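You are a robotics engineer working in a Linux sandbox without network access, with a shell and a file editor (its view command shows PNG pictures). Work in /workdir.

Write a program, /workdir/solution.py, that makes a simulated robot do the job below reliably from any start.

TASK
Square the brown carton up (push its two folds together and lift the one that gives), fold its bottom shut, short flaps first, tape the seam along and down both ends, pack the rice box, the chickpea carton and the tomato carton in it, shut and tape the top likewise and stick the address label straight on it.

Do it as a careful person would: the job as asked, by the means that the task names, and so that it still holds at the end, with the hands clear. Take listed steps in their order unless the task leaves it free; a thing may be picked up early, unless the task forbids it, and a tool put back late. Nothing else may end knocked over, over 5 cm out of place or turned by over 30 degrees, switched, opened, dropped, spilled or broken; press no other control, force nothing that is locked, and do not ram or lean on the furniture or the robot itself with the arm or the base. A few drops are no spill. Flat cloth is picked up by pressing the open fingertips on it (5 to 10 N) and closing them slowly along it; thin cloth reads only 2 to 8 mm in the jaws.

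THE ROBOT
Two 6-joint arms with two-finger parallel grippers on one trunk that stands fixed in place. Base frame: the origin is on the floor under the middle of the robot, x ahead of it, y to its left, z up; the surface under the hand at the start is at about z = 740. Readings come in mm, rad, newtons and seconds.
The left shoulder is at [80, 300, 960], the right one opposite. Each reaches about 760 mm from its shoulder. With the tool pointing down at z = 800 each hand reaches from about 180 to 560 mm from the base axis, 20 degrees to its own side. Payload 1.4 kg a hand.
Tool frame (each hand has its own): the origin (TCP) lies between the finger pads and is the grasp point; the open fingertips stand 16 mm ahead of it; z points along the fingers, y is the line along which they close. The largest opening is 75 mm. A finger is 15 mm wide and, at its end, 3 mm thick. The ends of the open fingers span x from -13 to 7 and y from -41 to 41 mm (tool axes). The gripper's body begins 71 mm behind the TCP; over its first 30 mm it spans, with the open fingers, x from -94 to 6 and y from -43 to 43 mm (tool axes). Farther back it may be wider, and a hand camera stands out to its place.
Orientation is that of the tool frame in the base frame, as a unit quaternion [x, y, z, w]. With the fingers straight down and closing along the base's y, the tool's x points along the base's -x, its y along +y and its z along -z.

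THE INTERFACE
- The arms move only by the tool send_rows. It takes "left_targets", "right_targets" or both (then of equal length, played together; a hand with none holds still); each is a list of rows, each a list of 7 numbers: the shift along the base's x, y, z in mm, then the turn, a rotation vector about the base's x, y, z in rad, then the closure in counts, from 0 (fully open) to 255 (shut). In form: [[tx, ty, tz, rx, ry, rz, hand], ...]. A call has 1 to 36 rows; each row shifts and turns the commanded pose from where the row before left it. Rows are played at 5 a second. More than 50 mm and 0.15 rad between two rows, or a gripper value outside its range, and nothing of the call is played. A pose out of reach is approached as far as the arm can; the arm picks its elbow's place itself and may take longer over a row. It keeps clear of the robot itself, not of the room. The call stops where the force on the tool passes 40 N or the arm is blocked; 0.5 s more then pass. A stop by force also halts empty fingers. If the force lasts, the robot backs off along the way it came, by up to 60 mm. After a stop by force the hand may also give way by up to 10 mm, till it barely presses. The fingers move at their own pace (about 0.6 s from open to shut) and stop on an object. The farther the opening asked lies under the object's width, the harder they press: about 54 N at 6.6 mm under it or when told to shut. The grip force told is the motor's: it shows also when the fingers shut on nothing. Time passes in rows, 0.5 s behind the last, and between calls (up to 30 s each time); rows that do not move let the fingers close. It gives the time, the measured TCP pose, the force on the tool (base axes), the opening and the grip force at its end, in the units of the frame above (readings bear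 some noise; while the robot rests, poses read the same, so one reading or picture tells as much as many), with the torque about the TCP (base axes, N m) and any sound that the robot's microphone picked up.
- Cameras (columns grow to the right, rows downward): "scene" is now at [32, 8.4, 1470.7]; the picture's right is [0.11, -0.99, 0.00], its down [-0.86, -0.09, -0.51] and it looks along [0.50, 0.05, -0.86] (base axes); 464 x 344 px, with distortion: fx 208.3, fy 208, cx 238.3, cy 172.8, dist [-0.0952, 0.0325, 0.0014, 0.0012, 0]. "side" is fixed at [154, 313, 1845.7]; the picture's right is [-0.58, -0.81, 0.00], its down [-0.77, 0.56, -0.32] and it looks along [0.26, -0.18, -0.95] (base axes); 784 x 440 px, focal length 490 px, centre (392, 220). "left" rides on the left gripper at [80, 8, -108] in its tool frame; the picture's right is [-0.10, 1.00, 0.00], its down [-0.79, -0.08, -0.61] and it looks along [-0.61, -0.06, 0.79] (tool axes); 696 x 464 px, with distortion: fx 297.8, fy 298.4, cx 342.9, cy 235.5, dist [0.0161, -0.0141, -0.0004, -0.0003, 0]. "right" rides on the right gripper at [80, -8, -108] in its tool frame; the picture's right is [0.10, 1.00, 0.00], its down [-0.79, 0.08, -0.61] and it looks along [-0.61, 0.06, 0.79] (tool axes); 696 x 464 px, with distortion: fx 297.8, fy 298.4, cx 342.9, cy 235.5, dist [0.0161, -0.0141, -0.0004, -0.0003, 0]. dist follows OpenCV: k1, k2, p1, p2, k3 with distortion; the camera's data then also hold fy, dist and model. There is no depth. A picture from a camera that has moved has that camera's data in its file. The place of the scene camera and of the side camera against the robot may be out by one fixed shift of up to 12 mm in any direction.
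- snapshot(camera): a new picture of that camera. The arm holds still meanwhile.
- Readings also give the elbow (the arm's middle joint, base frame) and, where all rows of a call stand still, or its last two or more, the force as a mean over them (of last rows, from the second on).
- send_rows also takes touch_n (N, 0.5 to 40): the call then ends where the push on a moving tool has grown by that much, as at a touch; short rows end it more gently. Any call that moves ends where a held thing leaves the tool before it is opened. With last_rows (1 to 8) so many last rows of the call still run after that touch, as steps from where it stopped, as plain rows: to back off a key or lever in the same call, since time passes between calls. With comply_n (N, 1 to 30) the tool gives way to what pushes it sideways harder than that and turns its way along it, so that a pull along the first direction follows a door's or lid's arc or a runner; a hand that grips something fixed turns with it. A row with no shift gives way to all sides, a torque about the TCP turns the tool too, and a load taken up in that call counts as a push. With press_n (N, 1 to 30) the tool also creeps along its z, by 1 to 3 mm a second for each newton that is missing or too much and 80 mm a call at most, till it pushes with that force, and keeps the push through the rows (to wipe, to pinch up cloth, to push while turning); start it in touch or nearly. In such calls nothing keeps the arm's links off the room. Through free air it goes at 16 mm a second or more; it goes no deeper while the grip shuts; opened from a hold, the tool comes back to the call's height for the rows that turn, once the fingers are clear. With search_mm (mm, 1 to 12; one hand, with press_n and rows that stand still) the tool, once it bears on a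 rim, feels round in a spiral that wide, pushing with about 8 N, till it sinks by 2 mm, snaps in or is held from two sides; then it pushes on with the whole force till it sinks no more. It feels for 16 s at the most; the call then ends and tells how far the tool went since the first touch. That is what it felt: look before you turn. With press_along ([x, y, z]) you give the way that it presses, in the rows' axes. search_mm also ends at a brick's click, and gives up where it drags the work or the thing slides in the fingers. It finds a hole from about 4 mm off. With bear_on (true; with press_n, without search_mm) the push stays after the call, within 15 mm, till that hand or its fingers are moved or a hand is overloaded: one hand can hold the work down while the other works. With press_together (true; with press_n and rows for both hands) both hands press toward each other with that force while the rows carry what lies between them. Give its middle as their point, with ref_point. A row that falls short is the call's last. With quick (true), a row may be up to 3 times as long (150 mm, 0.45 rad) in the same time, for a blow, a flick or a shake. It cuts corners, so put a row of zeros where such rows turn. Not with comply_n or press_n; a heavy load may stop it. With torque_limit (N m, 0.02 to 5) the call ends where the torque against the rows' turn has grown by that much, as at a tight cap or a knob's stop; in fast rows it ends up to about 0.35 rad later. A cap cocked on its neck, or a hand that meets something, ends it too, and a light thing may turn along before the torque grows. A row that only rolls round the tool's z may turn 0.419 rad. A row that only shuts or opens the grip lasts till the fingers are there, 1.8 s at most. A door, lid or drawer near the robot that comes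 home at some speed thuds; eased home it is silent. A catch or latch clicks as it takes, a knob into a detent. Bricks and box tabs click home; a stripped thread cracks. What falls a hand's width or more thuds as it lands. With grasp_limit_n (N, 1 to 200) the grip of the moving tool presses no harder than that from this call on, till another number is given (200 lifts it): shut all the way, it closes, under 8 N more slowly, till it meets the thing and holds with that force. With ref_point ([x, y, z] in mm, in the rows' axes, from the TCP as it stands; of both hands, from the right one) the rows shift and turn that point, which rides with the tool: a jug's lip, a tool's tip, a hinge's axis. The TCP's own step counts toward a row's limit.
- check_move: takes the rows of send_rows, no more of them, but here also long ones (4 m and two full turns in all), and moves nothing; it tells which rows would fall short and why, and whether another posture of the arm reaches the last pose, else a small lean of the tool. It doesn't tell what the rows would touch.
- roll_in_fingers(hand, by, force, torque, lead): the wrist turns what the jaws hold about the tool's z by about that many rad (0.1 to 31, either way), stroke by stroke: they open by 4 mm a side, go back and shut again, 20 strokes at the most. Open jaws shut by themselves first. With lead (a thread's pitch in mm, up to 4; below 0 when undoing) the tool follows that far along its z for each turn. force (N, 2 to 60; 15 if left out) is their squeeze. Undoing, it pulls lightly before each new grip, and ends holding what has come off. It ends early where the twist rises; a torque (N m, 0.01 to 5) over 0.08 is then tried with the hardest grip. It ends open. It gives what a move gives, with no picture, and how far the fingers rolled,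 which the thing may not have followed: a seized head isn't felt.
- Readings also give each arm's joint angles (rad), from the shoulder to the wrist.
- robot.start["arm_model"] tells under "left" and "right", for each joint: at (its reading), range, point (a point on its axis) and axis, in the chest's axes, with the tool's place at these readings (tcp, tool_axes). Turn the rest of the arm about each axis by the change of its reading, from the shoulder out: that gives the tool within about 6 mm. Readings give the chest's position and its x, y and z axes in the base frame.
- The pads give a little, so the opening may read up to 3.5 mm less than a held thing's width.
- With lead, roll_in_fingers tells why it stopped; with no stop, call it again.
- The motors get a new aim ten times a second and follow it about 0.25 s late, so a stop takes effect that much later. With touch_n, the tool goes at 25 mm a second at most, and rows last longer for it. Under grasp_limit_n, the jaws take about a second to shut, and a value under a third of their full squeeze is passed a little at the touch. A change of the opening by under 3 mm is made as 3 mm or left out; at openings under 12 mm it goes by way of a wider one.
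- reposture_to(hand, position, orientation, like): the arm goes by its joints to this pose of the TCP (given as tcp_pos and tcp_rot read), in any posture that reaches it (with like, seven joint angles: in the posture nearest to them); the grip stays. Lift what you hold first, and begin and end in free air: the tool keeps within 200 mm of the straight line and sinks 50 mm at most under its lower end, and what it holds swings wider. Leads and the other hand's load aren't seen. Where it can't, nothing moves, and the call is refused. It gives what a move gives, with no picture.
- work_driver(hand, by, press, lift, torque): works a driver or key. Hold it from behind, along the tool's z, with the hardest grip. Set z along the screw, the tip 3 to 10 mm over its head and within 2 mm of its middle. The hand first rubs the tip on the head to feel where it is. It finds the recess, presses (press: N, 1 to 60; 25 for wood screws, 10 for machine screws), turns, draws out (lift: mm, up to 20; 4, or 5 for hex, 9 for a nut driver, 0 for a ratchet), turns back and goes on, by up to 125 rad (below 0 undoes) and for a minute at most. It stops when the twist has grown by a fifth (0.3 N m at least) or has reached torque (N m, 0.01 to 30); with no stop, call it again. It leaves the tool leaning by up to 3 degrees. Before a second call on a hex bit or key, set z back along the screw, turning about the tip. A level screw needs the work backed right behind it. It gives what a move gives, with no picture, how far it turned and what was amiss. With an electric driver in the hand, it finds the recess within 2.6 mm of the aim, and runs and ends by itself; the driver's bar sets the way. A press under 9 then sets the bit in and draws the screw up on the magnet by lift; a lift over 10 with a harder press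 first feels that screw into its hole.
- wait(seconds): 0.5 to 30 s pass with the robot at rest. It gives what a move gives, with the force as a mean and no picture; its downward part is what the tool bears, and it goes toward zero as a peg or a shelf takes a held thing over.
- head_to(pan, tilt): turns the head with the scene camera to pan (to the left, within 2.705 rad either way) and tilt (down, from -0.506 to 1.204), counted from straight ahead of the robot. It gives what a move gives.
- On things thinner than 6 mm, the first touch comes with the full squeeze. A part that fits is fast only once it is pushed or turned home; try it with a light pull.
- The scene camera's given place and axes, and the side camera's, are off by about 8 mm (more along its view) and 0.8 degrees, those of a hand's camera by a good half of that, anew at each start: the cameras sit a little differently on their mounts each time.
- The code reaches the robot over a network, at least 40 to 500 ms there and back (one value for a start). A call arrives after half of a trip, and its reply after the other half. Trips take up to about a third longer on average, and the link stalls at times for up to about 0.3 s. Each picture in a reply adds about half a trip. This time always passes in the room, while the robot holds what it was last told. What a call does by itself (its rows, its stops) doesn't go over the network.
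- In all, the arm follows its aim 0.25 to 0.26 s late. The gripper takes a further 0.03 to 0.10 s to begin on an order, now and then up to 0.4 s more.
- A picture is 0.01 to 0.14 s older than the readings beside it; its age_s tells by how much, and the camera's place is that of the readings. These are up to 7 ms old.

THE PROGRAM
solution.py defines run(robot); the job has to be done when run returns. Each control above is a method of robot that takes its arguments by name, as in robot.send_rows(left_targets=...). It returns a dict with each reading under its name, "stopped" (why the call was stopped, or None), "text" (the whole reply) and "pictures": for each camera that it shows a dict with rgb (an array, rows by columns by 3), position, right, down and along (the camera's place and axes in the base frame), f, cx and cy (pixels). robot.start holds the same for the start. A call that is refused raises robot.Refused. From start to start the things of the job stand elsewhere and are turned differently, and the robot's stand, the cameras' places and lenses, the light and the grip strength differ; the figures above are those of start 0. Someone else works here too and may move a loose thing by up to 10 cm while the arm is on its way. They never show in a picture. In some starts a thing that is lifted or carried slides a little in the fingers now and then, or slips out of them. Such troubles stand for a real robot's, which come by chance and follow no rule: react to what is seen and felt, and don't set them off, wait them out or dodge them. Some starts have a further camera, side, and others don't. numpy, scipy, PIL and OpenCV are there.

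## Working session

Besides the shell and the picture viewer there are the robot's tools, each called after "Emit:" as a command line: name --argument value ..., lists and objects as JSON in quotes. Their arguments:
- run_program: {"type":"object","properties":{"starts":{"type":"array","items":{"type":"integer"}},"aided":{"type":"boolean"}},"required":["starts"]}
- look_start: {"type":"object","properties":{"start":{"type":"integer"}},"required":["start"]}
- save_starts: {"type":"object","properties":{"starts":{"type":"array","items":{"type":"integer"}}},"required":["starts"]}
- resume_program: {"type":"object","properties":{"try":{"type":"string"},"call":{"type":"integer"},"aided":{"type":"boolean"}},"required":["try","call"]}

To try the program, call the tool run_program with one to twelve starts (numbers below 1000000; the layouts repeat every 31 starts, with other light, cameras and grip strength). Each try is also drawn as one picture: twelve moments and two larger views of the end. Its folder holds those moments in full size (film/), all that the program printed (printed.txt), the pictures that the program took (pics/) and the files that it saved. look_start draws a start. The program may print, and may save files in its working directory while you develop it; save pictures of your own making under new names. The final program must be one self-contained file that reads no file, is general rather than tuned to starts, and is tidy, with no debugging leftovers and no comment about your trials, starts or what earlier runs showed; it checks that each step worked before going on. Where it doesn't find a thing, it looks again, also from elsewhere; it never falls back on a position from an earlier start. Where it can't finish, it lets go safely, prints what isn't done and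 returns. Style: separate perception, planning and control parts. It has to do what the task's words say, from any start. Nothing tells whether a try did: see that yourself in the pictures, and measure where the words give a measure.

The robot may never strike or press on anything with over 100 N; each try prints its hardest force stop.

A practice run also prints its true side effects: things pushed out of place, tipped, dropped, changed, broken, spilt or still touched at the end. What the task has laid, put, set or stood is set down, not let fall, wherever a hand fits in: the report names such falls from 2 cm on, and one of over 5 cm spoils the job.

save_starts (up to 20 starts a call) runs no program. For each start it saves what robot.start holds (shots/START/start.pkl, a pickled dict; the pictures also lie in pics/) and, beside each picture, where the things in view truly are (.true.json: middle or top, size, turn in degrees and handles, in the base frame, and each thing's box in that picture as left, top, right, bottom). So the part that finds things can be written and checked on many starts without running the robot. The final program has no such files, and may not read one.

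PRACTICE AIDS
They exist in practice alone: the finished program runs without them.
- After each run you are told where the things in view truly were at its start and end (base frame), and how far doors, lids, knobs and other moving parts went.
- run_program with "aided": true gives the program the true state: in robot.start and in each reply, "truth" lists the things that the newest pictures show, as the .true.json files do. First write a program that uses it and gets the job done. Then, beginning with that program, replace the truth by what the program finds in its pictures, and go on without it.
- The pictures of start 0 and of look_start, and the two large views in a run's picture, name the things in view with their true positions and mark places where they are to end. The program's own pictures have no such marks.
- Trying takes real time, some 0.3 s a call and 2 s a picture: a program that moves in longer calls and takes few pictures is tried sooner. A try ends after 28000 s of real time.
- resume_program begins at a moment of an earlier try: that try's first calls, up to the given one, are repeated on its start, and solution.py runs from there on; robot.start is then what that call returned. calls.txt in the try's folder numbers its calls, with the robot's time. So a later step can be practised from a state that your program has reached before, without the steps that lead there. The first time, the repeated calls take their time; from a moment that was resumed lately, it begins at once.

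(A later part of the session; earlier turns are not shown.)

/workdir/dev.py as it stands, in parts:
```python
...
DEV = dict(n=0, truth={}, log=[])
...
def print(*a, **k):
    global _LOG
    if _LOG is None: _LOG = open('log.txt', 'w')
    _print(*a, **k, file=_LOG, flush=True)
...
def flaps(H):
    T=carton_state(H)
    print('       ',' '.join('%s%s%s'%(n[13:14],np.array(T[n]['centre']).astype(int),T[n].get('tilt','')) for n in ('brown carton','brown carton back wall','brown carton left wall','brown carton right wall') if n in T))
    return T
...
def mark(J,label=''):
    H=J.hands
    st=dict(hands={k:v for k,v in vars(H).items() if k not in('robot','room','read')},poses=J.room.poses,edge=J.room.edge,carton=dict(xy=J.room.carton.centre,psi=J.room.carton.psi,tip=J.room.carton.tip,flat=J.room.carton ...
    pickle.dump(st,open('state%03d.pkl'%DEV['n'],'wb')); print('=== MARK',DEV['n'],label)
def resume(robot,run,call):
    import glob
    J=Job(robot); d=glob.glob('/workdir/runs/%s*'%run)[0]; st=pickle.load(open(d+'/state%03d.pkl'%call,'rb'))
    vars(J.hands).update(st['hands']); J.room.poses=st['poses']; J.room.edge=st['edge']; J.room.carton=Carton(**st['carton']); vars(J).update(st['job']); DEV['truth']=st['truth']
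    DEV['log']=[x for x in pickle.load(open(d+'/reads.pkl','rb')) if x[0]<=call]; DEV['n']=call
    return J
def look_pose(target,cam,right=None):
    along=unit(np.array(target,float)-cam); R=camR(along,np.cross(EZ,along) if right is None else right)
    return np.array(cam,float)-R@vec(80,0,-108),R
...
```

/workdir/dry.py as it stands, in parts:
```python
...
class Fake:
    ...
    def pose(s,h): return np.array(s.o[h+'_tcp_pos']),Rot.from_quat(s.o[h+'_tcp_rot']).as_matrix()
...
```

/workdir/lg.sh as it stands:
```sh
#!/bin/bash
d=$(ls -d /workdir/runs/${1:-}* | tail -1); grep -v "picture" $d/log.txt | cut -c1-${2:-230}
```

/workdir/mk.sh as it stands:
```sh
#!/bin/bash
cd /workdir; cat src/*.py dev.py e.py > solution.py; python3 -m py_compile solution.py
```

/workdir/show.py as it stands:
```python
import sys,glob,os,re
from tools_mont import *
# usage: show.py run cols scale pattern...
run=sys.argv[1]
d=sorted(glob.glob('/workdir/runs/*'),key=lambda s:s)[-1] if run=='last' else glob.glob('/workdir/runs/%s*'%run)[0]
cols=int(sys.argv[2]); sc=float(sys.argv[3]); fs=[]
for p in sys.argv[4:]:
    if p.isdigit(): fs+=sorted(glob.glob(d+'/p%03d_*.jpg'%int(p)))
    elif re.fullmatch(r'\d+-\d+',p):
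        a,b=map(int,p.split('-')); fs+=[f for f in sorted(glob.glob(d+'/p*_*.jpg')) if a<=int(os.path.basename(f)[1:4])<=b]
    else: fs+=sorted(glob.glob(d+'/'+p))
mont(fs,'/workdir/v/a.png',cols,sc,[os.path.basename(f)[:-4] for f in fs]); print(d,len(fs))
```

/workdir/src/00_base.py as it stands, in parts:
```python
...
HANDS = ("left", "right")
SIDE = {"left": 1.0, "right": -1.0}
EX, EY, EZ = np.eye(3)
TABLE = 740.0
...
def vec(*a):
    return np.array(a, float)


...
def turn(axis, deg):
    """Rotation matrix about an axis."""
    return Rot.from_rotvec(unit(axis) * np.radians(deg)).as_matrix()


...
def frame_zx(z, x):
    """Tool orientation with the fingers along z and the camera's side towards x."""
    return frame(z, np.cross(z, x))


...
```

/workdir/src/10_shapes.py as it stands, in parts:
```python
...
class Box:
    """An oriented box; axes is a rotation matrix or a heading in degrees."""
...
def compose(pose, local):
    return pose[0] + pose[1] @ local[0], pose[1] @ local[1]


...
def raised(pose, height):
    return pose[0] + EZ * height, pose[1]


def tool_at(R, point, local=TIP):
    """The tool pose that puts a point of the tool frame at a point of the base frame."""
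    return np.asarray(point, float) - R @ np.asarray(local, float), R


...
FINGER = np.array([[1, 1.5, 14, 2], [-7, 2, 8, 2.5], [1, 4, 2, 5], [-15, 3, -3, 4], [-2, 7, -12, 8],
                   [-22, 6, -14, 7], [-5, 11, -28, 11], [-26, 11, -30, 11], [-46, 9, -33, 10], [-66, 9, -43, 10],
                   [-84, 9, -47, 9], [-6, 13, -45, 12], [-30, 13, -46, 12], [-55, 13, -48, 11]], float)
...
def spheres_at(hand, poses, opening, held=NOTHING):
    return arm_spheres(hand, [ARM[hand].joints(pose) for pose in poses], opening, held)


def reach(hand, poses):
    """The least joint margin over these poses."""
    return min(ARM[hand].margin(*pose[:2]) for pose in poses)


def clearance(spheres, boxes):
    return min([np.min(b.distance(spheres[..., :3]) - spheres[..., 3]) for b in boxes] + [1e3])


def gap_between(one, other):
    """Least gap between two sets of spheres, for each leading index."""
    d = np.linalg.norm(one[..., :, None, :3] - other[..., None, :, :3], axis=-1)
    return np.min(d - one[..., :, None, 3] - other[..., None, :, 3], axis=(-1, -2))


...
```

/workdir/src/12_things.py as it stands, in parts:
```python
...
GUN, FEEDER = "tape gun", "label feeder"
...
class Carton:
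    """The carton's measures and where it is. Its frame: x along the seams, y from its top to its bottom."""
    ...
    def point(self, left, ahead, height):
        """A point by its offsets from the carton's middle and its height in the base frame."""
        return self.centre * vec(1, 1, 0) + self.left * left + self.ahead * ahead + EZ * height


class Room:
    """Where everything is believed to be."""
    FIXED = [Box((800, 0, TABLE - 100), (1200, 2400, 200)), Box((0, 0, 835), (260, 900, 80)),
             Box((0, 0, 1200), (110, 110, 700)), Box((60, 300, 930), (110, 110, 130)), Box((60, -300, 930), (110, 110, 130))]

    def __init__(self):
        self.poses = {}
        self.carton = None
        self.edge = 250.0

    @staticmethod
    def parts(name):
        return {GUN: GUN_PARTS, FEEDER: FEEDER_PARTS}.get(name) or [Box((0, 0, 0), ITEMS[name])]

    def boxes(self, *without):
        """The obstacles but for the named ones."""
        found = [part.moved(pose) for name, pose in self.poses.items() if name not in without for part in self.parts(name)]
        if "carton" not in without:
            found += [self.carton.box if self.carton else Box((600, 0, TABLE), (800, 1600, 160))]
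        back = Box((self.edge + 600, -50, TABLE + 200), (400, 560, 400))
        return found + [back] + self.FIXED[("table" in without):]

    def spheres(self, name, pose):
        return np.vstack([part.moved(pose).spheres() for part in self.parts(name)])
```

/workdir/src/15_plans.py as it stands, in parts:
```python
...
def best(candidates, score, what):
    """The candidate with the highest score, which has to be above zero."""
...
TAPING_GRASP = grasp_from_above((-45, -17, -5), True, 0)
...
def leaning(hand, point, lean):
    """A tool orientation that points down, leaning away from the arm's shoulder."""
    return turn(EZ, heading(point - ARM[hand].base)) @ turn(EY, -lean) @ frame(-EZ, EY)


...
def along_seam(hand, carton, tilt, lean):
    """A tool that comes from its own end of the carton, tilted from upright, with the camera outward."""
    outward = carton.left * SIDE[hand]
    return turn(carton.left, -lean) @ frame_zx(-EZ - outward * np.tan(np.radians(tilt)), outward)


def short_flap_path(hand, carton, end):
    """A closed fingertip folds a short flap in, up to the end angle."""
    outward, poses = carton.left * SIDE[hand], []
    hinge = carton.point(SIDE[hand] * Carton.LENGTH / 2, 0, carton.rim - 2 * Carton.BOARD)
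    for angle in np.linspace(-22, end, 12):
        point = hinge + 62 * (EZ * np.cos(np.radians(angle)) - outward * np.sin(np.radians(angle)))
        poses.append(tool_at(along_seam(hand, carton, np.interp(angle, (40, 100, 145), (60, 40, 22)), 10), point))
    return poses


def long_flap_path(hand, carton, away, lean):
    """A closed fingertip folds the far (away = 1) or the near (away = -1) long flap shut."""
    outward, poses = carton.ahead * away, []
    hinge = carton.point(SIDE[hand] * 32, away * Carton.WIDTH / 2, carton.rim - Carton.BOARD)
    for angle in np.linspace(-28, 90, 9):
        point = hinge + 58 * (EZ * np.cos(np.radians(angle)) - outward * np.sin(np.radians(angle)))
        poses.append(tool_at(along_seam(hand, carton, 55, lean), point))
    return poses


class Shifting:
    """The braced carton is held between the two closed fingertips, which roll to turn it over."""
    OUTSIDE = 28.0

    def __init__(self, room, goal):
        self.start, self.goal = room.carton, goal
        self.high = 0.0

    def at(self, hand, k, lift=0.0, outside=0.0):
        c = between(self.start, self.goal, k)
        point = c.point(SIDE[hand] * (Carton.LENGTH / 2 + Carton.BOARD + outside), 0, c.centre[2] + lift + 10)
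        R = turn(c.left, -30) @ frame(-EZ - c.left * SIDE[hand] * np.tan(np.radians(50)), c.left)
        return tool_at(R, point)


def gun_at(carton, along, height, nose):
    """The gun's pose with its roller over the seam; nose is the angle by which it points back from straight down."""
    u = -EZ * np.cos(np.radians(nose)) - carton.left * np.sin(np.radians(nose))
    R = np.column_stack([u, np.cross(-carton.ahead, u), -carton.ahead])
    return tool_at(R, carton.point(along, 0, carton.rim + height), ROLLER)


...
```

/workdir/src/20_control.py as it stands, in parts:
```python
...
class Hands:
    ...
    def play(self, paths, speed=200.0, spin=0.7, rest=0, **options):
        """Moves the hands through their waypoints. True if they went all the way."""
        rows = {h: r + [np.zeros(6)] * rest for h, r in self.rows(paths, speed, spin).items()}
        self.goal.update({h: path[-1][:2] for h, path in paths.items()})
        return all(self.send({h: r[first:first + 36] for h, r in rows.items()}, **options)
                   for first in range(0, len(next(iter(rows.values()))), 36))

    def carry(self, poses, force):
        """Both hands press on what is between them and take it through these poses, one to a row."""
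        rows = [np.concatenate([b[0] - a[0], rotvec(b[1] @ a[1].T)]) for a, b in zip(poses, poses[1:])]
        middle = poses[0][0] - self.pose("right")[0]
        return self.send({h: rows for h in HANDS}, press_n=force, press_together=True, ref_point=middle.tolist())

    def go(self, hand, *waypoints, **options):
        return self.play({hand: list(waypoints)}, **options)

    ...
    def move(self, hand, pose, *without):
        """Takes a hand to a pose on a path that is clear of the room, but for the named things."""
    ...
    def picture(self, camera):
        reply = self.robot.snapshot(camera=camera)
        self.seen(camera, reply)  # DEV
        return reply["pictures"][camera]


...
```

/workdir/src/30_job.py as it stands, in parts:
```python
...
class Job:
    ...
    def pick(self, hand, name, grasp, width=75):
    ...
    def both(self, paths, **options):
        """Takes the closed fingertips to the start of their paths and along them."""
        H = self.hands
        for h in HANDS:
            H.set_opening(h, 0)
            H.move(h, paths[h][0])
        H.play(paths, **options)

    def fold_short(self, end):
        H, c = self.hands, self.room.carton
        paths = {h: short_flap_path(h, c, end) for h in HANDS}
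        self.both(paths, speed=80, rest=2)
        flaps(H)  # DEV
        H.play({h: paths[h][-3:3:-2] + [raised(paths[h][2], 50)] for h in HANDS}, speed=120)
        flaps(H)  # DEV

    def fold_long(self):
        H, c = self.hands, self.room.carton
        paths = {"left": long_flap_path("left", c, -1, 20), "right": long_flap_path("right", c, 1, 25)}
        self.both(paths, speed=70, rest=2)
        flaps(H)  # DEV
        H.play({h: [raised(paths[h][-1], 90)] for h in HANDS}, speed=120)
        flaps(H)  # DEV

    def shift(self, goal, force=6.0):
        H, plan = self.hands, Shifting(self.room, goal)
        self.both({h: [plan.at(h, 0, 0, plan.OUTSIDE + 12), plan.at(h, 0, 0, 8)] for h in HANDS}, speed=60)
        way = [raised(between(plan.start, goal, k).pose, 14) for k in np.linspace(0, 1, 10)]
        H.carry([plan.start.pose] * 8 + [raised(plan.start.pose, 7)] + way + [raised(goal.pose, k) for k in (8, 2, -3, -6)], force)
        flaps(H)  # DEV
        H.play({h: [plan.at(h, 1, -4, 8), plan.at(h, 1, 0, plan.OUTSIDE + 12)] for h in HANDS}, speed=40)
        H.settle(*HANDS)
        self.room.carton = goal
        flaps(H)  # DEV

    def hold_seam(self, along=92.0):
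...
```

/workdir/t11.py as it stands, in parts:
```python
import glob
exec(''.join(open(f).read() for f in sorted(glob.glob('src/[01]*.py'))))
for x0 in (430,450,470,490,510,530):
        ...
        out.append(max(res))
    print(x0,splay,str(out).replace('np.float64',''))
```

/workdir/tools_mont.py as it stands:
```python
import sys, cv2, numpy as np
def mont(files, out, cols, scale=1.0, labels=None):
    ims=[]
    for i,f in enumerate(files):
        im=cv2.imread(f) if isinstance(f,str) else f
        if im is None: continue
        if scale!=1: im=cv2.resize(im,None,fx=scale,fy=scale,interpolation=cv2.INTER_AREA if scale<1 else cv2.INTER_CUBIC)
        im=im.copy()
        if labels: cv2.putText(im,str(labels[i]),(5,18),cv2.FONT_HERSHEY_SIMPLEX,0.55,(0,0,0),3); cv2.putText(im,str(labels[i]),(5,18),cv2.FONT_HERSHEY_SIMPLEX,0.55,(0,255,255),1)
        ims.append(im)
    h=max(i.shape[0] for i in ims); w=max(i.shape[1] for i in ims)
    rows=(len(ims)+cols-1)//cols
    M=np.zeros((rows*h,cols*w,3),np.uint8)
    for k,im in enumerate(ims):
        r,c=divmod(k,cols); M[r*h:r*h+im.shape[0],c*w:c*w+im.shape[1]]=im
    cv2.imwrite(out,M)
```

View /workdir/v/a.png

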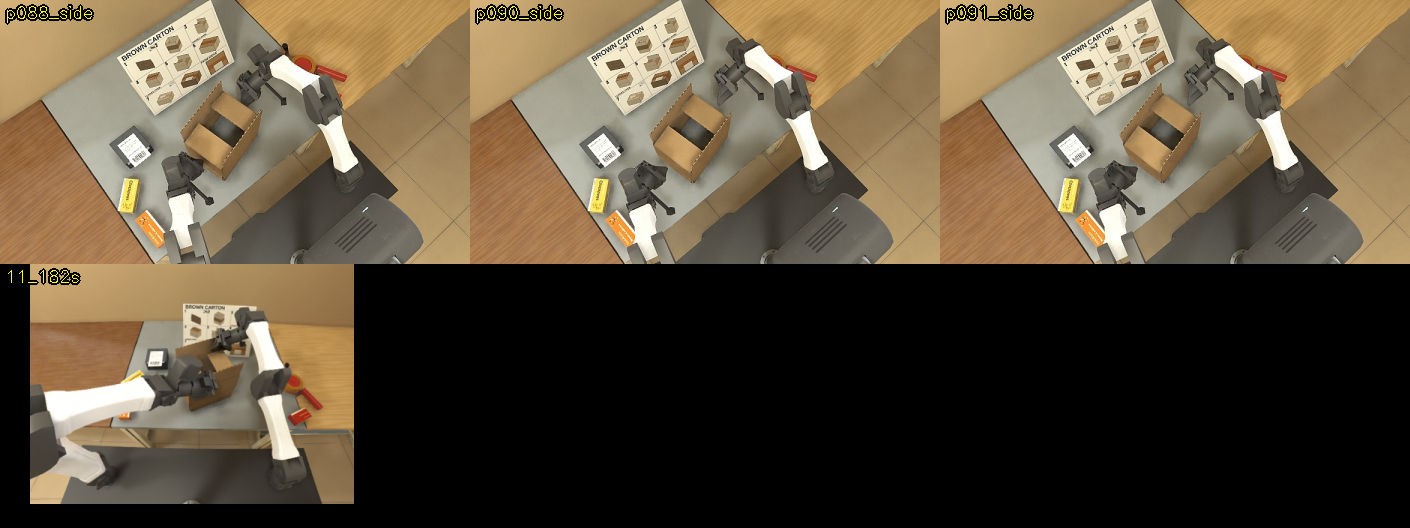

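```bash
cd /workdir && python3 - <<'E'
s=open('src/12_things.py').read()
s=s.replace('''

class Room:''','''
    def body(self):
        """All of the standing carton that is below its upper flaps."""
        height = self.rim - TABLE
        return Box(self.point(0, 0, TABLE + height / 2), 2 * self.local.half * vec(1, 0, 0) + vec(0, self.WIDTH + 7, height), self.psi)

    def on_long_flap(self, away, angle, along, out):
        """A point of the upper far (away = 1) or near (away = -1) long flap when that is folded in by the angle."""
        up = EZ * np.cos(np.radians(angle)) - self.ahead * away * np.sin(np.radians(angle))
        return self.point(along, away * self.WIDTH / 2, self.rim - self.BOARD) + up * out

    def long_flap(self, away, angle):
        return Box(self.on_long_flap(away, angle, 0, self.FLAP / 2), (self.LENGTH, self.BOARD, self.FLAP),
                   turn(self.left, -away * angle) @ turn(EZ, self.psi))


class Room:''',1)
open('src/12_things.py','w').write(s)
s=open('src/15_plans.py').read()
a=s.index('def long_flap_path'); b=s.index('class Shifting')
s=s[:a]+'''def long_flap_paths(room):
    """The right fingertips draw the far long flap shut while the left ones push the near one."""
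    carton, paths = room.carton, {}
    angles = np.linspace(-18, 90, 7)
    for hand, away in (("right", 1), ("left", -1)):
        def path(choice):
            along, swing, lean, roll = choice
            points = [carton.on_long_flap(away, a, SIDE[hand] * along, np.interp(a, (0, 90), (68, 58))) for a in angles]
            R = turn(EZ, -SIDE[hand] * swing) @ leaning(hand, points[0], lean) @ turn(EZ, roll)
            points = [points[0] + (EZ * 38 if away > 0 else -carton.ahead * 15)] + points + [points[-1] + EZ * 75]
            return [tool_at(R, p) for p in points]

        def score(choice):
            poses = path(choice)
            margin = reach(hand, poses) / 0.4
            if margin <= 0:
                return margin
            s = spheres_at(hand, poses, 0)
            gaps = [clearance(s[:2], [carton.long_flap(away, 0)]) * 3, clearance(s, room.boxes("carton")),
                    clearance(s[:, 2 * len(FINGER):], [carton.body()])]
            gaps += [clearance(s[k + 1], [carton.long_flap(-away, a)]) + 8 for k, a in enumerate(angles[:-2])]
            if paths:
                gaps.append(gap_between(s, spheres_at("right", paths["right"], 0)).min() / 2)
            return min(1.0, margin, min(gaps) / 25) - choice[0] / 1000

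        paths[hand] = path(best(itertools.product((45, 70, 95), (0, 20, 40, 60), (35, 45, 55, 65), (-90, 0, 90)),
                                score, "reach the long flaps"))
    return paths


'''+s[b:]
open('src/15_plans.py','w').write(s)
s=open('src/30_job.py').read()
a=s.index('    def fold_long'); b=s.index('    def shift(self, goal')
s=s[:a]+'''    def fold_long(self):
        H = self.hands
        paths = long_flap_paths(self.room)
        self.both({h: paths[h][:-1] for h in HANDS}, speed=70, rest=2)
        flaps(H)  # DEV
        H.play({h: paths[h][-1:] for h in HANDS}, speed=120)
        flaps(H)  # DEV

'''+s[b:]
open('src/30_job.py','w').write(s)
E
cat > e.py <<'E'
def exp(robot):
    J=resume(robot,'032_start20',83); H=J.hands; room=J.room
    J.fold_long(); J.eyes.find_carton(); mark(J,'long')
    J.shift(Carton((472,-70),104,tip=90)); J.eyes.find_carton(); mark(J,'shifted')
    H.picture('scene')
    J.pick('right',GUN,TAPING_GRASP); mark(J,'gun')
    c=room.carton
    H.move('right',compose(gun_at(c,-175,-40,-8),TAPING_GRASP)); 
    H.move('left',look_pose(c.point(-150,0,c.rim),c.point(170,-150,c.rim+170)))
    H.picture('left'); H.picture('right'); H.picture('scene'); DEV['watch']=('red tape gun',); mark(J,'ready')
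    J.hold_seam(); mark(J,'held')
    H.picture('left'); H.picture('scene')
E
./mk.sh; time python3 dry.py 20 032_start20 83 | tail -30
```

```text
    best reach the long flaps -0.03 (95, 40, 55, 90)
Traceback (most recent call last):
  File "solution.py", line 1064, in run
  File "solution.py", line 1068, in exp
    J.fold_long(); J.eyes.find_carton(); mark(J,'long')
    ~~~~~~~~~~~^^
  File "solution.py", line 927, in fold_long
    paths = long_flap_paths(self.room)
  File "solution.py", line 600, in long_flap_paths
    paths[hand] = path(best(itertools.product((45, 70, 95), (0, 20, 40, 60), (35, 45, 55, 65), (-90, 0, 90)),
  File "solution.py", line 401, in best
    raise Failure("no way to " + what)
sol.Failure: no way to reach the long flaps
calls 0 t 148.8
real	0m0.576s
user	0m0.656s
sys	0m0.057s
```

```bash
cd /workdir && cat > t12.py <<'E'
import glob,sys
exec(''.join(open(f).read() for f in sorted(glob.glob('src/[01]*.py'))))
np.set_printoptions(precision=1,suppress=True)
for x0 in (440,478):
  carton=Carton((x0,0),90,tip=90); angles=np.linspace(-18,90,7); hand='right'; away=1
  res=[]
  for c in itertools.product((45,70,95,105),(-20,0,20,40,60),(35,45,55,65,75),(-90,-45,0,45,90)):
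    along,swing,lean,roll=c
    points=[carton.on_long_flap(away,a,SIDE[hand]*along,np.interp(a,(0,90),(70,58))) for a in angles]
    R=turn(EZ,-SIDE[hand]*swing)@leaning(hand,points[0],lean)@turn(EZ,roll)
    points=[points[0]+EZ*32]+points+[points[-1]+EZ*75]
    poses=[tool_at(R,p) for p in points]; m=reach(hand,poses)
    if m<0.1: continue
    s=spheres_at(hand,poses,0)
    g=[clearance(s[:1],[carton.long_flap(away,0)]),clearance(s[1:2],[carton.long_flap(away,0)]),clearance(s[:,2*len(FINGER):],[carton.body()]),min(clearance(s[k+1],[carton.long_flap(-away,a)]) for k,a in enumerate(angles[:-2]))]
    res.append((round(min(m*60,g[0]*2,g[1]*2+20,g[2],g[3]+8),1),c,round(m,2),np.array(g)))
  res.sort(key=lambda r:-r[0]); print(x0,len(res))
  for r in res[:8]: print(str(r).replace('np.float64',''))
E
python3 t12.py
```

```text
440 381
((32.3), (105, 40, 55, 90), (0.6), array([17.7,  6.1, 48.3, 32.1]))
((30.9), (105, 40, 65, 90), (0.66), array([15.6,  5.4, 45.7, 32.3]))
((24.9), (105, 40, 75, 90), (0.55), array([12.4,  5.7, 43.2, 32.8]))
((24.5), (95, 40, 55, 90), (0.57), array([17.8,  2.3, 39.8, 27.9]))
((23.5), (95, 40, 65, 90), (0.66), array([13.4,  1.7, 37.8, 27.7]))
((22.9), (70, 40, 55, 45), (0.38), array([20.7,  2. , 26.9, 30.3]))
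((22.9), (105, 20, 45, 45), (0.53), array([20.1,  1.4, 38.6, 27. ]))
((22.8), (95, 40, 55, 45), (0.46), array([20.3,  1.4, 43.4, 29.4]))
478 319
((29.8), (105, 40, 65, 90), (0.64), array([15.4,  4.9, 45.1, 31.2]))
((24.0), (105, 40, 75, 90), (0.58), array([12. ,  5.1, 40.9, 31.9]))
((22.0), (95, 40, 65, 90), (0.61), array([13.1,  1. , 37.2, 26.5]))
((19.2), (105, 60, 75, -45), (0.32), array([14.8, -0. , 41.3, 18. ]))
((18.9), (95, 60, 75, 0), (0.32), array([17.1,  1. , 36.2, 24.6]))
((18.9), (105, 40, 75, 45), (0.6), array([16.1, -0.6, 43. , 23. ]))
((18.9), (105, 60, 75, 0), (0.31), array([17. ,  5. , 44.4, 28.9]))
((18.8), (105, 40, 55, 90), (0.31), array([17.5,  5.5, 47.9, 31.1]))
```

```bash
cd /workdir && python3 - <<'E'
s=open('src/15_plans.py').read()
s=s.replace("clearance(s[:2], [carton.long_flap(away, 0)]) * 3","clearance(s[:1], [carton.long_flap(away, 0)]) * 2")
s=s.replace("np.linspace(-18, 90, 7)","np.linspace(-20, 90, 7)").replace("(0, 90), (68, 58)","(0, 90), (70, 58)").replace("EZ * 38 if away","EZ * 32 if away")
s=s.replace("itertools.product((45, 70, 95), (0, 20, 40, 60), (35, 45, 55, 65), (-90, 0, 90))","itertools.product((50, 70, 90), (0, 20, 40), (35, 45, 55, 65), (-90, -45, 0, 45, 90))")
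open('src/15_plans.py','w').write(s)
E
./mk.sh; time python3 dry.py 20 032_start20 83 | tail -30
```

```text
    best reach the long flaps 0.91 (90, 40, 65, 45)
    best reach the long flaps 0.95 (50, 0, 35, -90)
=== MARK 89 long
=== MARK 96 shifted
=== MARK 102 gun
=== MARK 107 ready
=== MARK 113 held
calls 32 t 207.20000000000002
real	0m3.364s
user	0m3.237s
sys	0m0.320s
```

Emit:
resume_program --try "032_start20" --call 83 --aided true

```text
start 20: the program ran to its end; ended at 167 s after 7 calls; force stops 0; side effects: kit carton is still touched; kit carton back is still touched; kit carton back bottom is still touched; kit carton front bottom is still touched; picture: runs/034_start20/film.png
truly, at the start (base frame, mm): brown carton middle [498.0, -26.0, 742.0], turned -85.0 degrees; rice box middle [381.0, 338.0, 760.0], turned 3.0 degrees; brown carton inside top [454.0, -30.0, 828.0], turned -85.0 degrees; chickpea carton middle [424.0, 209.0, 761.0], turned 163.0 degrees; tomato carton middle [335.0, -531.0, 759.0], turned 114.0 degrees; address label middle [658.0, 221.0, 815.0], turned -88.0 degrees; brown carton back bottom flap middle [419.0, -203.0, 752.0], turned to 0.0 degrees (shut 90.0, open 0.0); brown carton front bottom flap middle [405.0, -34.0, 742.0], turned to 0.0 degrees (shut 90.0, open 0.0); brown carton left bottom flap middle [406.0, 2.0, 749.0], turned to 0.0 degrees (shut 90.0, open 0.0); brown carton back wall middle [512.0, -195.0, 752.0], turned to 178.0 degrees (shut 90.0, open 0.0); brown carton left wall middle [496.0, 9.0, 749.0], turned to 2.0 degrees (shut 90.0, open 0.0); brown carton left top flap middle [585.0, 16.0, 749.0], turned to 0.0 degrees (shut 90.0, open 0.0); brown carton back top flap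 middle [606.0, -188.0, 752.0], turned to 0.0 degrees (shut 90.0, open 0.0); label feeder middle [684.0, 222.0, 777.0], turned -88.0 degrees; brown carton front top flap middle [592.0, -19.0, 742.0], turned to 0.0 degrees (shut 90.0, open 0.0); red tape gun middle [556.0, -405.0, 769.0], turned 7.0 degrees
truly, at the end (base frame, mm): brown carton middle [437.0, 61.0, 929.0], turned -145.0 degrees; rice box middle [381.0, 338.0, 760.0], turned 3.0 degrees; brown carton inside top [501.0, -5.0, 962.0], turned -145.0 degrees; chickpea carton middle [538.0, 338.0, 761.0], turned 136.0 degrees; tomato carton middle [335.0, -531.0, 759.0], turned 114.0 degrees; address label middle [658.0, 221.0, 815.0], turned -88.0 degrees; brown carton front bottom flap middle [474.0, 75.0, 1014.0], turned to 0.8 degrees (shut 90.0, open 0.0); brown carton back bottom flap middle [571.0, -67.0, 997.0], turned to 0.8 degrees (shut 90.0, open 0.0); brown carton back wall middle [534.0, -82.0, 912.0], turned to 88.0 degrees (shut 90.0, open 0.0); brown carton right bottom flap middle [447.0, -42.0, 1003.0], turned to 79.1 degrees (shut 90.0, open 0.0); brown carton right wall middle [394.0, -74.0, 970.0], turned to 92.0 degrees (shut 90.0, open 0.0); brown carton left bottom flap middle [568.0, 38.0, 939.0], turned to 77.0 degrees (shut 90.0, open 0.0); brown carton front top flap middle [400.0, 46.0, 844.0], turned to -0.6 degrees (shut 90.0, open 0.0); brown carton back top flap middle [498.0, -96.0, 827.0], turned to 1.1 degrees (shut 90.0, open 0.0); brown carton right top flap middle [359.0, -88.0, 889.0], turned to -0.0 degrees (shut 90.0, open 0.0); brown carton left wall middle [577.0, 52.0, 870.0], turned to 92.0 degrees (shut 90.0, open 0.0)
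truly, parts that move: brown carton back bottom flap turns from 90 (shut) to 0 (open) degrees: 0 at the start, -1.5 to 4.9 on the way, 0.8 at the end; brown carton front bottom flap turns from 90 (shut) to 0 (open) degrees: 0 at the start, -1.1 to 1.5 on the way, 0.8 at the end; brown carton left bottom flap turns from 90 (shut) to 0 (open) degrees: 0 at the start, 0 to 77.2 on the way, 77 at the end; brown carton back wall turns from 90 (shut) to 0 (open) degrees: 178 at the start, 88 to 178 on the way, 88 at the end; brown carton left wall turns from 90 (shut) to 0 (open) degrees: 2 at the start, 2 to 92 on the way, 92 at the end; brown carton left top flap turns from 90 (shut) to 0 (open) degrees: 0 at the start, 0 to 1.2 on the way, 1.2 at the end; brown carton back top flap turns from 90 (shut) to 0 (open) degrees: 0 at the start, 0 to 2.4 on the way, 1.1 at the end; brown carton front top flap turns from 90 (shut) to 0 (open) degrees: 0 at the start, -2.6 to 0 on the way, -0.6 at the end
```

```bash
cd /workdir && ./lg.sh 034 260 | head -8
cat > e.py <<'E'
def exp(robot):
    J=resume(robot,'032_start20',83); H=J.hands; room=J.room; c=room.carton
    def path(hand,angs):
        outward=c.left*SIDE[hand]; hinge=c.point(SIDE[hand]*120,0,c.rim-7)
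        return [tool_at(along_seam(hand,c,np.interp(a,(40,100,145,175),(60,40,22,4)),10),hinge+np.interp(a,(145,175),(62,58))*(EZ*np.cos(np.radians(a))-outward*np.sin(np.radians(a)))) for a in angs]
    H.play({h:path(h,(40,70,100,125,145,160,174)) for h in HANDS},speed=80,rest=2); flaps(H)
    H.play({h:path(h,(150,120,90,50)) for h in HANDS},speed=80,rest=2); flaps(H)
    H.play({h:path(h,(70,100,125,145,160,174)) for h in HANDS},speed=80,rest=2)
    robot.wait(seconds=12); DEV['n']+=1; flaps(H)
    H.play({h:path(h,(150,120,90,50,20)) for h in HANDS},speed=80,rest=2); flaps(H); mark(J,'deep')
    R=turn(c.left,-6)@frame_zx(-EZ-c.left*np.tan(np.radians(32)),-c.left)
    at=lambda z: tool_at(R,c.point(-52,22,c.rim+z))
    H.go('right',tool_at(along_seam('right',c,60,10),c.point(-170,0,c.rim+70)))
    H.move('left',tool_at(R,c.point(-10,22,c.rim+40)),'carton'); H.go('left',at(20),at(-14),speed=60,rest=1); flaps(H); H.picture('scene'); H.picture('right')
    mark(J,'held')
E
./mk.sh; time python3 dry.py 20 032_start20 83 | tail -30
```

```text
    best reach the long flaps 0.91 (90, 40, 65, 45)
    best reach the long flaps 0.95 (50, 0, 35, -90)
 84 t156.8 | l [347  53 1005] e[-0.3 0.4 1.9] r[0 0 -1] F[0 0 0] o0.0 
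 85 t161.1 | r [582 -102 1031] e[0.4 1. 0.8] r[0 0 0] F[-3 0 -1] o0.0 
 86 t165.3 | l [444 55 939] e[-8.2 2.7 3.9] r[0 2 -1] F[-6 9 13] o0.0 | r [500 -104 933] e[24. -10.1 13.3] r[-1 -7 -3] F[5 -8 7] o0.0 
     bbf=4 btf=2 bw=88 fbf=1 ftf=-2 lbf=77 lw=91 rbf=79 rtf=0 rw=91 | inside [517   3 921] y-135 t | 
        [455  64 876]90 b[581 -56 876] l[604  90 876] r[433 -83 876]
 88 t166.9 | l [444  55 1014] e[-6.7 10.2 -11.7] r[3 2 1] F[-1 4 -1] o0.0 | r [500 -104 1008] e[8.4 -8. -7.1] r[-2 -1 -2] F[2 -2 -2] o0.0 
=== MARK 92 deep
=== MARK 99 held
12 {'left REACH': ((0.03), 10, [-0.39, 0.66, 1.14, 1.0, 1.1, -2.03], [498.0, -2.0, 984.0])}
13 {'left REACH': ((-0.06), 3, [-0.48, 0.74, 1.09, 0.94, 1.13, -2.12], [499.0, -44.0, 962.0])}
calls 16 t 175.8
real	0m0.551s
user	0m0.618s
sys	0m0.052s
```

```bash
cd /workdir && head -9 e.py > e2 && mv e2 e.py && tail -2 e.py && ./mk.sh
```

```text
    H.play({h:path(h,(70,100,125,145,160,174)) for h in HANDS},speed=80,rest=2)
    robot.wait(seconds=12); DEV['n']+=1; flaps(H)
```

Emit:
resume_program --try "032_start20" --call 83 --aided true

```text
start 20: the program ran to its end; ended at 173 s after 7 calls; force stops 0; side effects: kit carton left bottom is still touched; kit carton right bottom is still touched; picture: runs/035_start20/film.png
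truly, at the start (base frame, mm): brown carton middle [498.0, -26.0, 742.0], turned -85.0 degrees; rice box middle [381.0, 338.0, 760.0], turned 3.0 degrees; brown carton inside top [454.0, -30.0, 828.0], turned -85.0 degrees; chickpea carton middle [424.0, 209.0, 761.0], turned 163.0 degrees; tomato carton middle [335.0, -531.0, 759.0], turned 114.0 degrees; address label middle [658.0, 221.0, 815.0], turned -88.0 degrees; brown carton back bottom flap middle [419.0, -203.0, 752.0], turned to 0.0 degrees (shut 90.0, open 0.0); brown carton front bottom flap middle [405.0, -34.0, 742.0], turned to 0.0 degrees (shut 90.0, open 0.0); brown carton left bottom flap middle [406.0, 2.0, 749.0], turned to 0.0 degrees (shut 90.0, open 0.0); brown carton back wall middle [512.0, -195.0, 752.0], turned to 178.0 degrees (shut 90.0, open 0.0); brown carton left wall middle [496.0, 9.0, 749.0], turned to 2.0 degrees (shut 90.0, open 0.0); brown carton left top flap middle [585.0, 16.0, 749.0], turned to 0.0 degrees (shut 90.0, open 0.0); brown carton back top flap middle [606.0, -188.0, 752.0], turned to 0.0 degrees (shut 90.0, open 0.0); label feeder middle [684.0, 222.0, 777.0], turned -88.0 degrees; brown carton front top flap middle [592.0, -19.0, 742.0], turned to 0.0 degrees (shut 90.0, open 0.0); red tape gun middle [556.0, -405.0, 769.0], turned 7.0 degrees
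truly, at the end (base frame, mm): brown carton middle [392.0, -3.0, 876.0], turned -88.0 degrees; rice box middle [381.0, 338.0, 760.0], turned 3.0 degrees; brown carton inside top [479.0, 0.0, 921.0], turned -88.0 degrees; chickpea carton middle [538.0, 338.0, 761.0], turned 136.0 degrees; tomato carton middle [335.0, -531.0, 759.0], turned 114.0 degrees; address label middle [658.0, 221.0, 815.0], turned -88.0 degrees; brown carton left bottom flap middle [475.0, 112.0, 880.0], turned to 172.0 degrees (shut 90.0, open 0.0); brown carton right bottom flap middle [483.0, -120.0, 880.0], turned to 172.0 degrees (shut 90.0, open 0.0); brown carton left wall middle [475.0, 118.0, 876.0], turned to 87.5 degrees (shut 90.0, open 0.0); brown carton right wall middle [483.0, -126.0, 876.0], turned to 87.5 degrees (shut 90.0, open 0.0); brown carton right top flap middle [483.0, -126.0, 787.0], turned to -0.0 degrees (shut 90.0, open 0.0); brown carton left top flap middle [475.0, 117.0, 787.0], turned to 1.2 degrees (shut 90.0, open 0.0); brown carton back wall middle [566.0, -5.0, 876.0], turned to 92.5 degrees (shut 90.0, open 0.0); brown carton front bottom flap middle [392.0, -3.0, 970.0], turned to -1.0 degrees (shut 90.0, open 0.0); brown carton back top flap middle [565.0, -5.0, 783.0], turned to 0.7 degrees (shut 90.0, open 0.0); brown carton front top flap middle [392.0, -3.0, 783.0], turned to -0.2 degrees (shut 90.0, open 0.0)
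truly, parts that move: brown carton back bottom flap turns from 90 (shut) to 0 (open) degrees: 0 at the start, -1.5 to 0 on the way, -1.4 at the end; brown carton front bottom flap turns from 90 (shut) to 0 (open) degrees: 0 at the start, -1.1 to 0 on the way, -1 at the end; brown carton left bottom flap turns from 90 (shut) to 0 (open) degrees: 0 at the start, 0 to 172 on the way, 172 at the end; brown carton back wall turns from 90 (shut) to 0 (open) degrees: 178 at the start, 92.2 to 178 on the way, 92.5 at the end; brown carton left wall turns from 90 (shut) to 0 (open) degrees: 2 at the start, 2 to 87.8 on the way, 87.5 at the end; brown carton left top flap turns from 90 (shut) to 0 (open) degrees: 0 at the start, 0 to 1.2 on the way, 1.2 at the end; brown carton back top flap turns from 90 (shut) to 0 (open) degrees: 0 at the start, 0 to 0.8 on the way, 0.7 at the end; brown carton front top flap turns from 90 (shut) to 0 (open) degrees: 0 at the start, -0.2 to 0 on the way, -0.2 at the end
```

```bash
cd /workdir && ./lg.sh 035 260
```

```text
 84 t153.6 | l [473 113 880] e[2.8 -11.4  1.6] r[-3 -1 -1] F[-1 -3 -1] o0.0 | r [477 -116 880] e[2.2 13.5 -0.4] r[3 0 1] F[-1 2 0] o0.0 
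     bbf=-1 btf=0 bw=92 fbf=-1 ftf=0 lbf=172 lw=87 rbf=172 rtf=0 rw=87 | inside [479   0 921] y-88 t | 
        [392  -2 876]90 b[566  -4 876] l[476 119 876] r[ 482 -125  876]
 86 t156.5 | l [475 84 972] e[-0.5 -0.2 1.1] r[0 0 0] F[-2 0 -1] o0.0 | r [478 -87 972] e[0.7 -0.2 -1.3] r[0 0 0] F[0 0 -1] o0.0 
     bbf=-1 btf=0 bw=92 fbf=-1 ftf=0 lbf=97 ltf=1 lw=87 rbf=97 rw=87 | inside [478   0 921] y-88 t | 
        [392  -3 876]90 b[565  -4 876] l[475 118 876] r[ 482 -125  876]
 88 t160.1 | l [473 113 880] e[1.8 -12.  1.7] r[-3 -1 -1] F[-1 -2 1] o0.0 | r [477 -116 880] e[2.7 13.2 -0.5] r[3 0 1] F[0 3 1] o0.0 
     bbf=-1 btf=0 bw=92 fbf=-1 ftf=0 lbf=172 lw=87 rbf=172 rtf=0 rw=87 | inside [479   0 921] y-88 t | 
        [392  -3 876]90 b[566  -5 876] l[475 118 876] r[ 483 -126  876]
```

```bash
cd /workdir
python3 - <<'E'
s=open('src/15_plans.py').read()
a=s.index('def short_flap_path'); b=s.index('def long_flap_paths')
s=s[:a]+'''def short_flap_path(hand, carton, angles):
    """A closed fingertip takes a short flap through these angles."""
    outward, poses = carton.left * SIDE[hand], []
    hinge = carton.point(SIDE[hand] * Carton.LENGTH / 2, 0, carton.rim - 2 * Carton.BOARD)
    for angle in angles:
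        point = hinge + 60 * (EZ * np.cos(np.radians(angle)) - outward * np.sin(np.radians(angle)))
        poses.append(tool_at(along_seam(hand, carton, np.interp(angle, (40, 100, 145, 175), (60, 40, 22, 4)), 10), point))
    return poses


'''+s[b:]
open('src/15_plans.py','w').write(s)
s=open('src/30_job.py').read()
s=s.replace("paths = {h: short_flap_path(h, c, end) for h in HANDS}","paths = {h: short_flap_path(h, c, np.linspace(-22, end, 12)) for h in HANDS}")
s=s.replace("H.play({h: paths[h][-3:3:-2] + [raised(paths[h][2], 50)] for h in HANDS}, speed=120)","H.play({h: paths[h][-2:3:-2] + [raised(paths[h][2], 50)] for h in HANDS}, speed=120)")
open('src/30_job.py','w').write(s)
s=open('dev.py').read()
s=s.replace('''def look_pose''','''def resume2(robot,run,call,mrun,mcall):
    import glob
    J=resume(robot,mrun,mcall); d=glob.glob('/workdir/runs/%s*'%run)[0]
    DEV['log']=[x for x in pickle.load(open(d+'/reads.pkl','rb')) if x[0]<=call]; DEV['n']=call
    J.hands.aim=dict(DEV['log'][-1][2]); J.hands.goal={h:J.hands.pose(h) for h in HANDS}; J.hands.closure=dict(DEV['log'][-1][3])
    return J
def look_pose''')
open('dev.py','w').write(s)
E
cat > e.py <<'E'
def exp(robot):
    J=resume2(robot,'035_start20',87,'032_start20',83); H=J.hands; room=J.room
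    H.play({h:[raised(short_flap_path(h,room.carton,[10])[0],50)] for h in HANDS},speed=120)
    J.fold_long(); J.eyes.find_carton(); mark(J,'long')
    if DEV['last_truth'].get('brown carton front bottom flap',{}).get('now',50)<20: return
    J.shift(Carton((472,-70),104,tip=90)); J.eyes.find_carton(); mark(J,'shifted')
    H.picture('scene')
    J.pick('right',GUN,TAPING_GRASP); mark(J,'gun')
    c=room.carton
    H.move('right',compose(gun_at(c,-175,-40,-8),TAPING_GRASP)); 
    H.move('left',look_pose(c.point(-150,0,c.rim),c.point(170,-150,c.rim+170)))
    H.picture('left'); H.picture('right'); H.picture('scene'); DEV['watch']=('red tape gun',); mark(J,'ready')
    J.hold_seam(); mark(J,'held')
    H.picture('left'); H.picture('scene')
E
./mk.sh; time python3 dry.py 20 035_start20 87 | tail -30
```

```text
    best reach the long flaps 0.91 (90, 40, 65, 45)
    best reach the long flaps 0.95 (50, 0, 35, -90)
=== MARK 94 long
calls 7 t 173.8
real	0m1.926s
user	0m1.837s
sys	0m0.193s
```

Emit:
resume_program --try "035_start20" --call 87 --aided true

```text
start 20: the program ran to its end; ended at 176 s after 8 calls; force stops 0; side effects: kit carton is still touched; kit carton back bottom is still touched; kit carton front bottom is still touched; picture: runs/036_start20/film.png
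truly, at the start (base frame, mm): brown carton middle [498.0, -26.0, 742.0], turned -85.0 degrees; rice box middle [381.0, 338.0, 760.0], turned 3.0 degrees; brown carton inside top [454.0, -30.0, 828.0], turned -85.0 degrees; chickpea carton middle [424.0, 209.0, 761.0], turned 163.0 degrees; tomato carton middle [335.0, -531.0, 759.0], turned 114.0 degrees; address label middle [658.0, 221.0, 815.0], turned -88.0 degrees; brown carton back bottom flap middle [419.0, -203.0, 752.0], turned to 0.0 degrees (shut 90.0, open 0.0); brown carton front bottom flap middle [405.0, -34.0, 742.0], turned to 0.0 degrees (shut 90.0, open 0.0); brown carton left bottom flap middle [406.0, 2.0, 749.0], turned to 0.0 degrees (shut 90.0, open 0.0); brown carton back wall middle [512.0, -195.0, 752.0], turned to 178.0 degrees (shut 90.0, open 0.0); brown carton left wall middle [496.0, 9.0, 749.0], turned to 2.0 degrees (shut 90.0, open 0.0); brown carton left top flap middle [585.0, 16.0, 749.0], turned to 0.0 degrees (shut 90.0, open 0.0); brown carton back top flap middle [606.0, -188.0, 752.0], turned to 0.0 degrees (shut 90.0, open 0.0); label feeder middle [684.0, 222.0, 777.0], turned -88.0 degrees; brown carton front top flap middle [592.0, -19.0, 742.0], turned to 0.0 degrees (shut 90.0, open 0.0); red tape gun middle [556.0, -405.0, 769.0], turned 7.0 degrees
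truly, at the end (base frame, mm): brown carton middle [418.0, 51.0, 935.0], turned -136.0 degrees; rice box middle [381.0, 338.0, 760.0], turned 3.0 degrees; brown carton inside top [488.0, -10.0, 967.0], turned -136.0 degrees; chickpea carton middle [538.0, 338.0, 761.0], turned 136.0 degrees; tomato carton middle [335.0, -531.0, 759.0], turned 114.0 degrees; address label middle [658.0, 221.0, 815.0], turned -88.0 degrees; brown carton front bottom flap middle [444.0, 58.0, 1024.0], turned to 1.6 degrees (shut 90.0, open 0.0); brown carton back bottom flap middle [559.0, -61.0, 1002.0], turned to 7.4 degrees (shut 90.0, open 0.0); brown carton back wall middle [538.0, -73.0, 911.0], turned to 87.9 degrees (shut 90.0, open 0.0); brown carton right bottom flap middle [434.0, -59.0, 986.0], turned to 93.5 degrees (shut 90.0, open 0.0); brown carton left bottom flap middle [546.0, 44.0, 945.0], turned to 93.2 degrees (shut 90.0, open 0.0); brown carton right wall middle [393.0, -93.0, 954.0], turned to 92.1 degrees (shut 90.0, open 0.0); brown carton front top flap middle [392.0, 44.0, 845.0], turned to -1.3 degrees (shut 90.0, open 0.0); brown carton left wall middle [563.0, 70.0, 892.0], turned to 92.1 degrees (shut 90.0, open 0.0); brown carton back top flap middle [511.0, -80.0, 822.0], turned to 1.3 degrees (shut 90.0, open 0.0); brown carton right top flap middle [368.0, -100.0, 868.0], turned to -0.0 degrees (shut 90.0, open 0.0)
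truly, parts that move: brown carton back bottom flap turns from 90 (shut) to 0 (open) degrees: 0 at the start, -1.5 to 14.3 on the way, 7.4 at the end; brown carton front bottom flap turns from 90 (shut) to 0 (open) degrees: 0 at the start, -1.1 to 1.6 on the way, 1.6 at the end; brown carton left bottom flap turns from 90 (shut) to 0 (open) degrees: 0 at the start, 0 to 172 on the way, 93.2 at the end; brown carton back wall turns from 90 (shut) to 0 (open) degrees: 178 at the start, 87.9 to 178 on the way, 87.9 at the end; brown carton left wall turns from 90 (shut) to 0 (open) degrees: 2 at the start, 2 to 92.1 on the way, 92.1 at the end; brown carton left top flap turns from 90 (shut) to 0 (open) degrees: 0 at the start, 0 to 1.2 on the way, 1.2 at the end; brown carton back top flap turns from 90 (shut) to 0 (open) degrees: 0 at the start, 0 to 3.5 on the way, 1.3 at the end; brown carton front top flap turns from 90 (shut) to 0 (open) degrees: 0 at the start, -3 to 0 on the way, -1.3 at the end
```

```bash
cd /workdir && ./lg.sh 036 260; python3 show.py 036 3 0.7 '*_left.jpg' '*_right.jpg' '*_scene.jpg'
```

```text
 88 t158.1 | l [474 121 1040] e[-0.5 0.2 1.2] r[0 0 0] F[-1 0 -2] o0.0 | r [479 -124 1040] e[0.1 1. -1.9] r[0 0 0] F[-1 1 -1] o0.0 
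    best reach the long flaps 0.91 (90, 40, 65, 45)
    best reach the long flaps 0.95 (50, 0, 35, -90)
 89 t165.9 | l [347  53 1005] e[-0.1 0.5 1.4] r[0 0 0] F[0 0 0] o0.0 
 90 t170.3 | r [582 -102 1031] e[0.4 0.8 -0.6] r[-1 -1 0] F[-2 -1 -2] o0.0 
 91 t174.5 | l [444 55 939] e[-8.4 1.9 4.2] r[0 2 -1] F[-7 9 15] o0.0 | r [500 -104 933] e[27.3 -9. 19.9] r[-1 -8 -3] F[4 -8 10] o0.0 
     bbf=14 btf=3 bw=87 fbf=1 ftf=-3 lbf=93 lw=92 rbf=93 rw=92 | inside [501 -15 921] y-130 t | 
        [435  41 876]90 b[572 -65 876] l[582  81 876] r[ 425 -106  876]
 93 t176.1 | l [444  55 1014] e[-10.  12.4 -13. ] r[4 3 1] F[-1 4 -1] o0.0 | r [500 -104 1008] e[10. -9.1 -5.6] r[-2 -1 -3] F[2 -6 0] o0.0 
     bbf=7 btf=1 bw=87 fbf=1 ftf=-1 lbf=93 lw=92 rbf=93 rtf=0 rw=92 | inside [488 -10 967] y-136 t | 
        [418  51 935]97 b[537 -73 911] l[563  70 892] r[393 -93 954]
     bbf=7 btf=1 bw=87 fbf=1 ftf=-1 lbf=93 lw=92 rbf=93 rtf=0 rw=92 | inside [488 -10 967] y-136 t | 
   carton [478.  -11.5 875.5] 44.0 was [478.   -1.5 875.5] 91.0
=== MARK 95 longTraceback (most recent call last):
  File "/workdir/show.py", line 12, in <module>
    mont(fs,'/workdir/v/a.png',cols,sc,[os.path.basename(f)[:-4] for f in fs]); print(d,len(fs))
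    ~~~~^^^^^^^^^^^^^^^^^^^^^^^^^^^^^^^^^^^^^^^^^^^^^^^^^^^^^^^^^^^^^^^^^^^^^^
  File "/workdir/tools_mont.py", line 11, in mont
    h=max(i.shape[0] for i in ims); w=max(i.shape[1] for i in ims)
ValueError: max() iterable argument is empty
```

View /workdir/v/a.png

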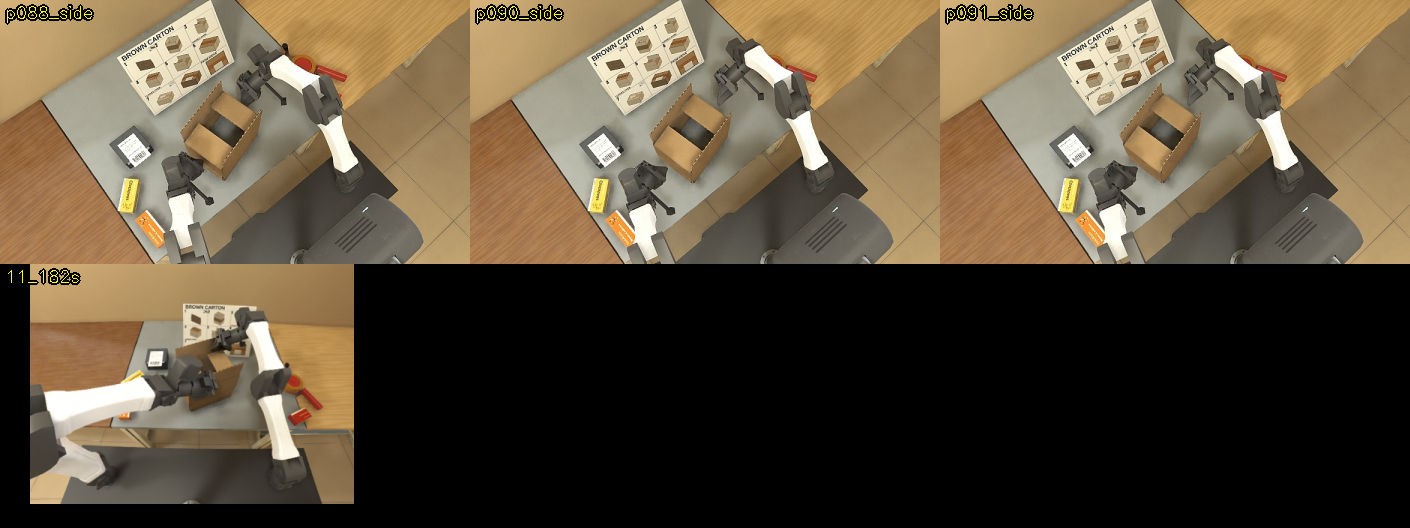

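```bash
cd /workdir && python3 - <<'E'
s=open('src/15_plans.py').read()
s=s.replace("along, swing, lean, roll = choice\n            points = [carton.on_long_flap(away, a, SIDE[hand] * along,","swing, lean, roll = choice\n            points = [carton.on_long_flap(away, a, along,")
s=s.replace("def long_flap_paths(room):","def long_flap_paths(room, along=-65):")
s=s.replace(" - choice[0] / 1000","").replace("itertools.product((50, 70, 90), (0, 20, 40), (35, 45, 55, 65), (-90, -45, 0, 45, 90))","itertools.product((-20, 0, 20, 40), (35, 45, 55, 65), (-90, -45, 0, 45, 90))")
open('src/15_plans.py','w').write(s)
E
./mk.sh; time python3 dry.py 20 035_start20 87 | tail -30
```

```text
    best reach the long flaps 0.93 (20, 55, 0)
    best reach the long flaps 0.38 (0, 45, -90)
=== MARK 94 long
calls 7 t 172.20000000000002
real	0m1.587s
user	0m1.530s
sys	0m0.186s
```

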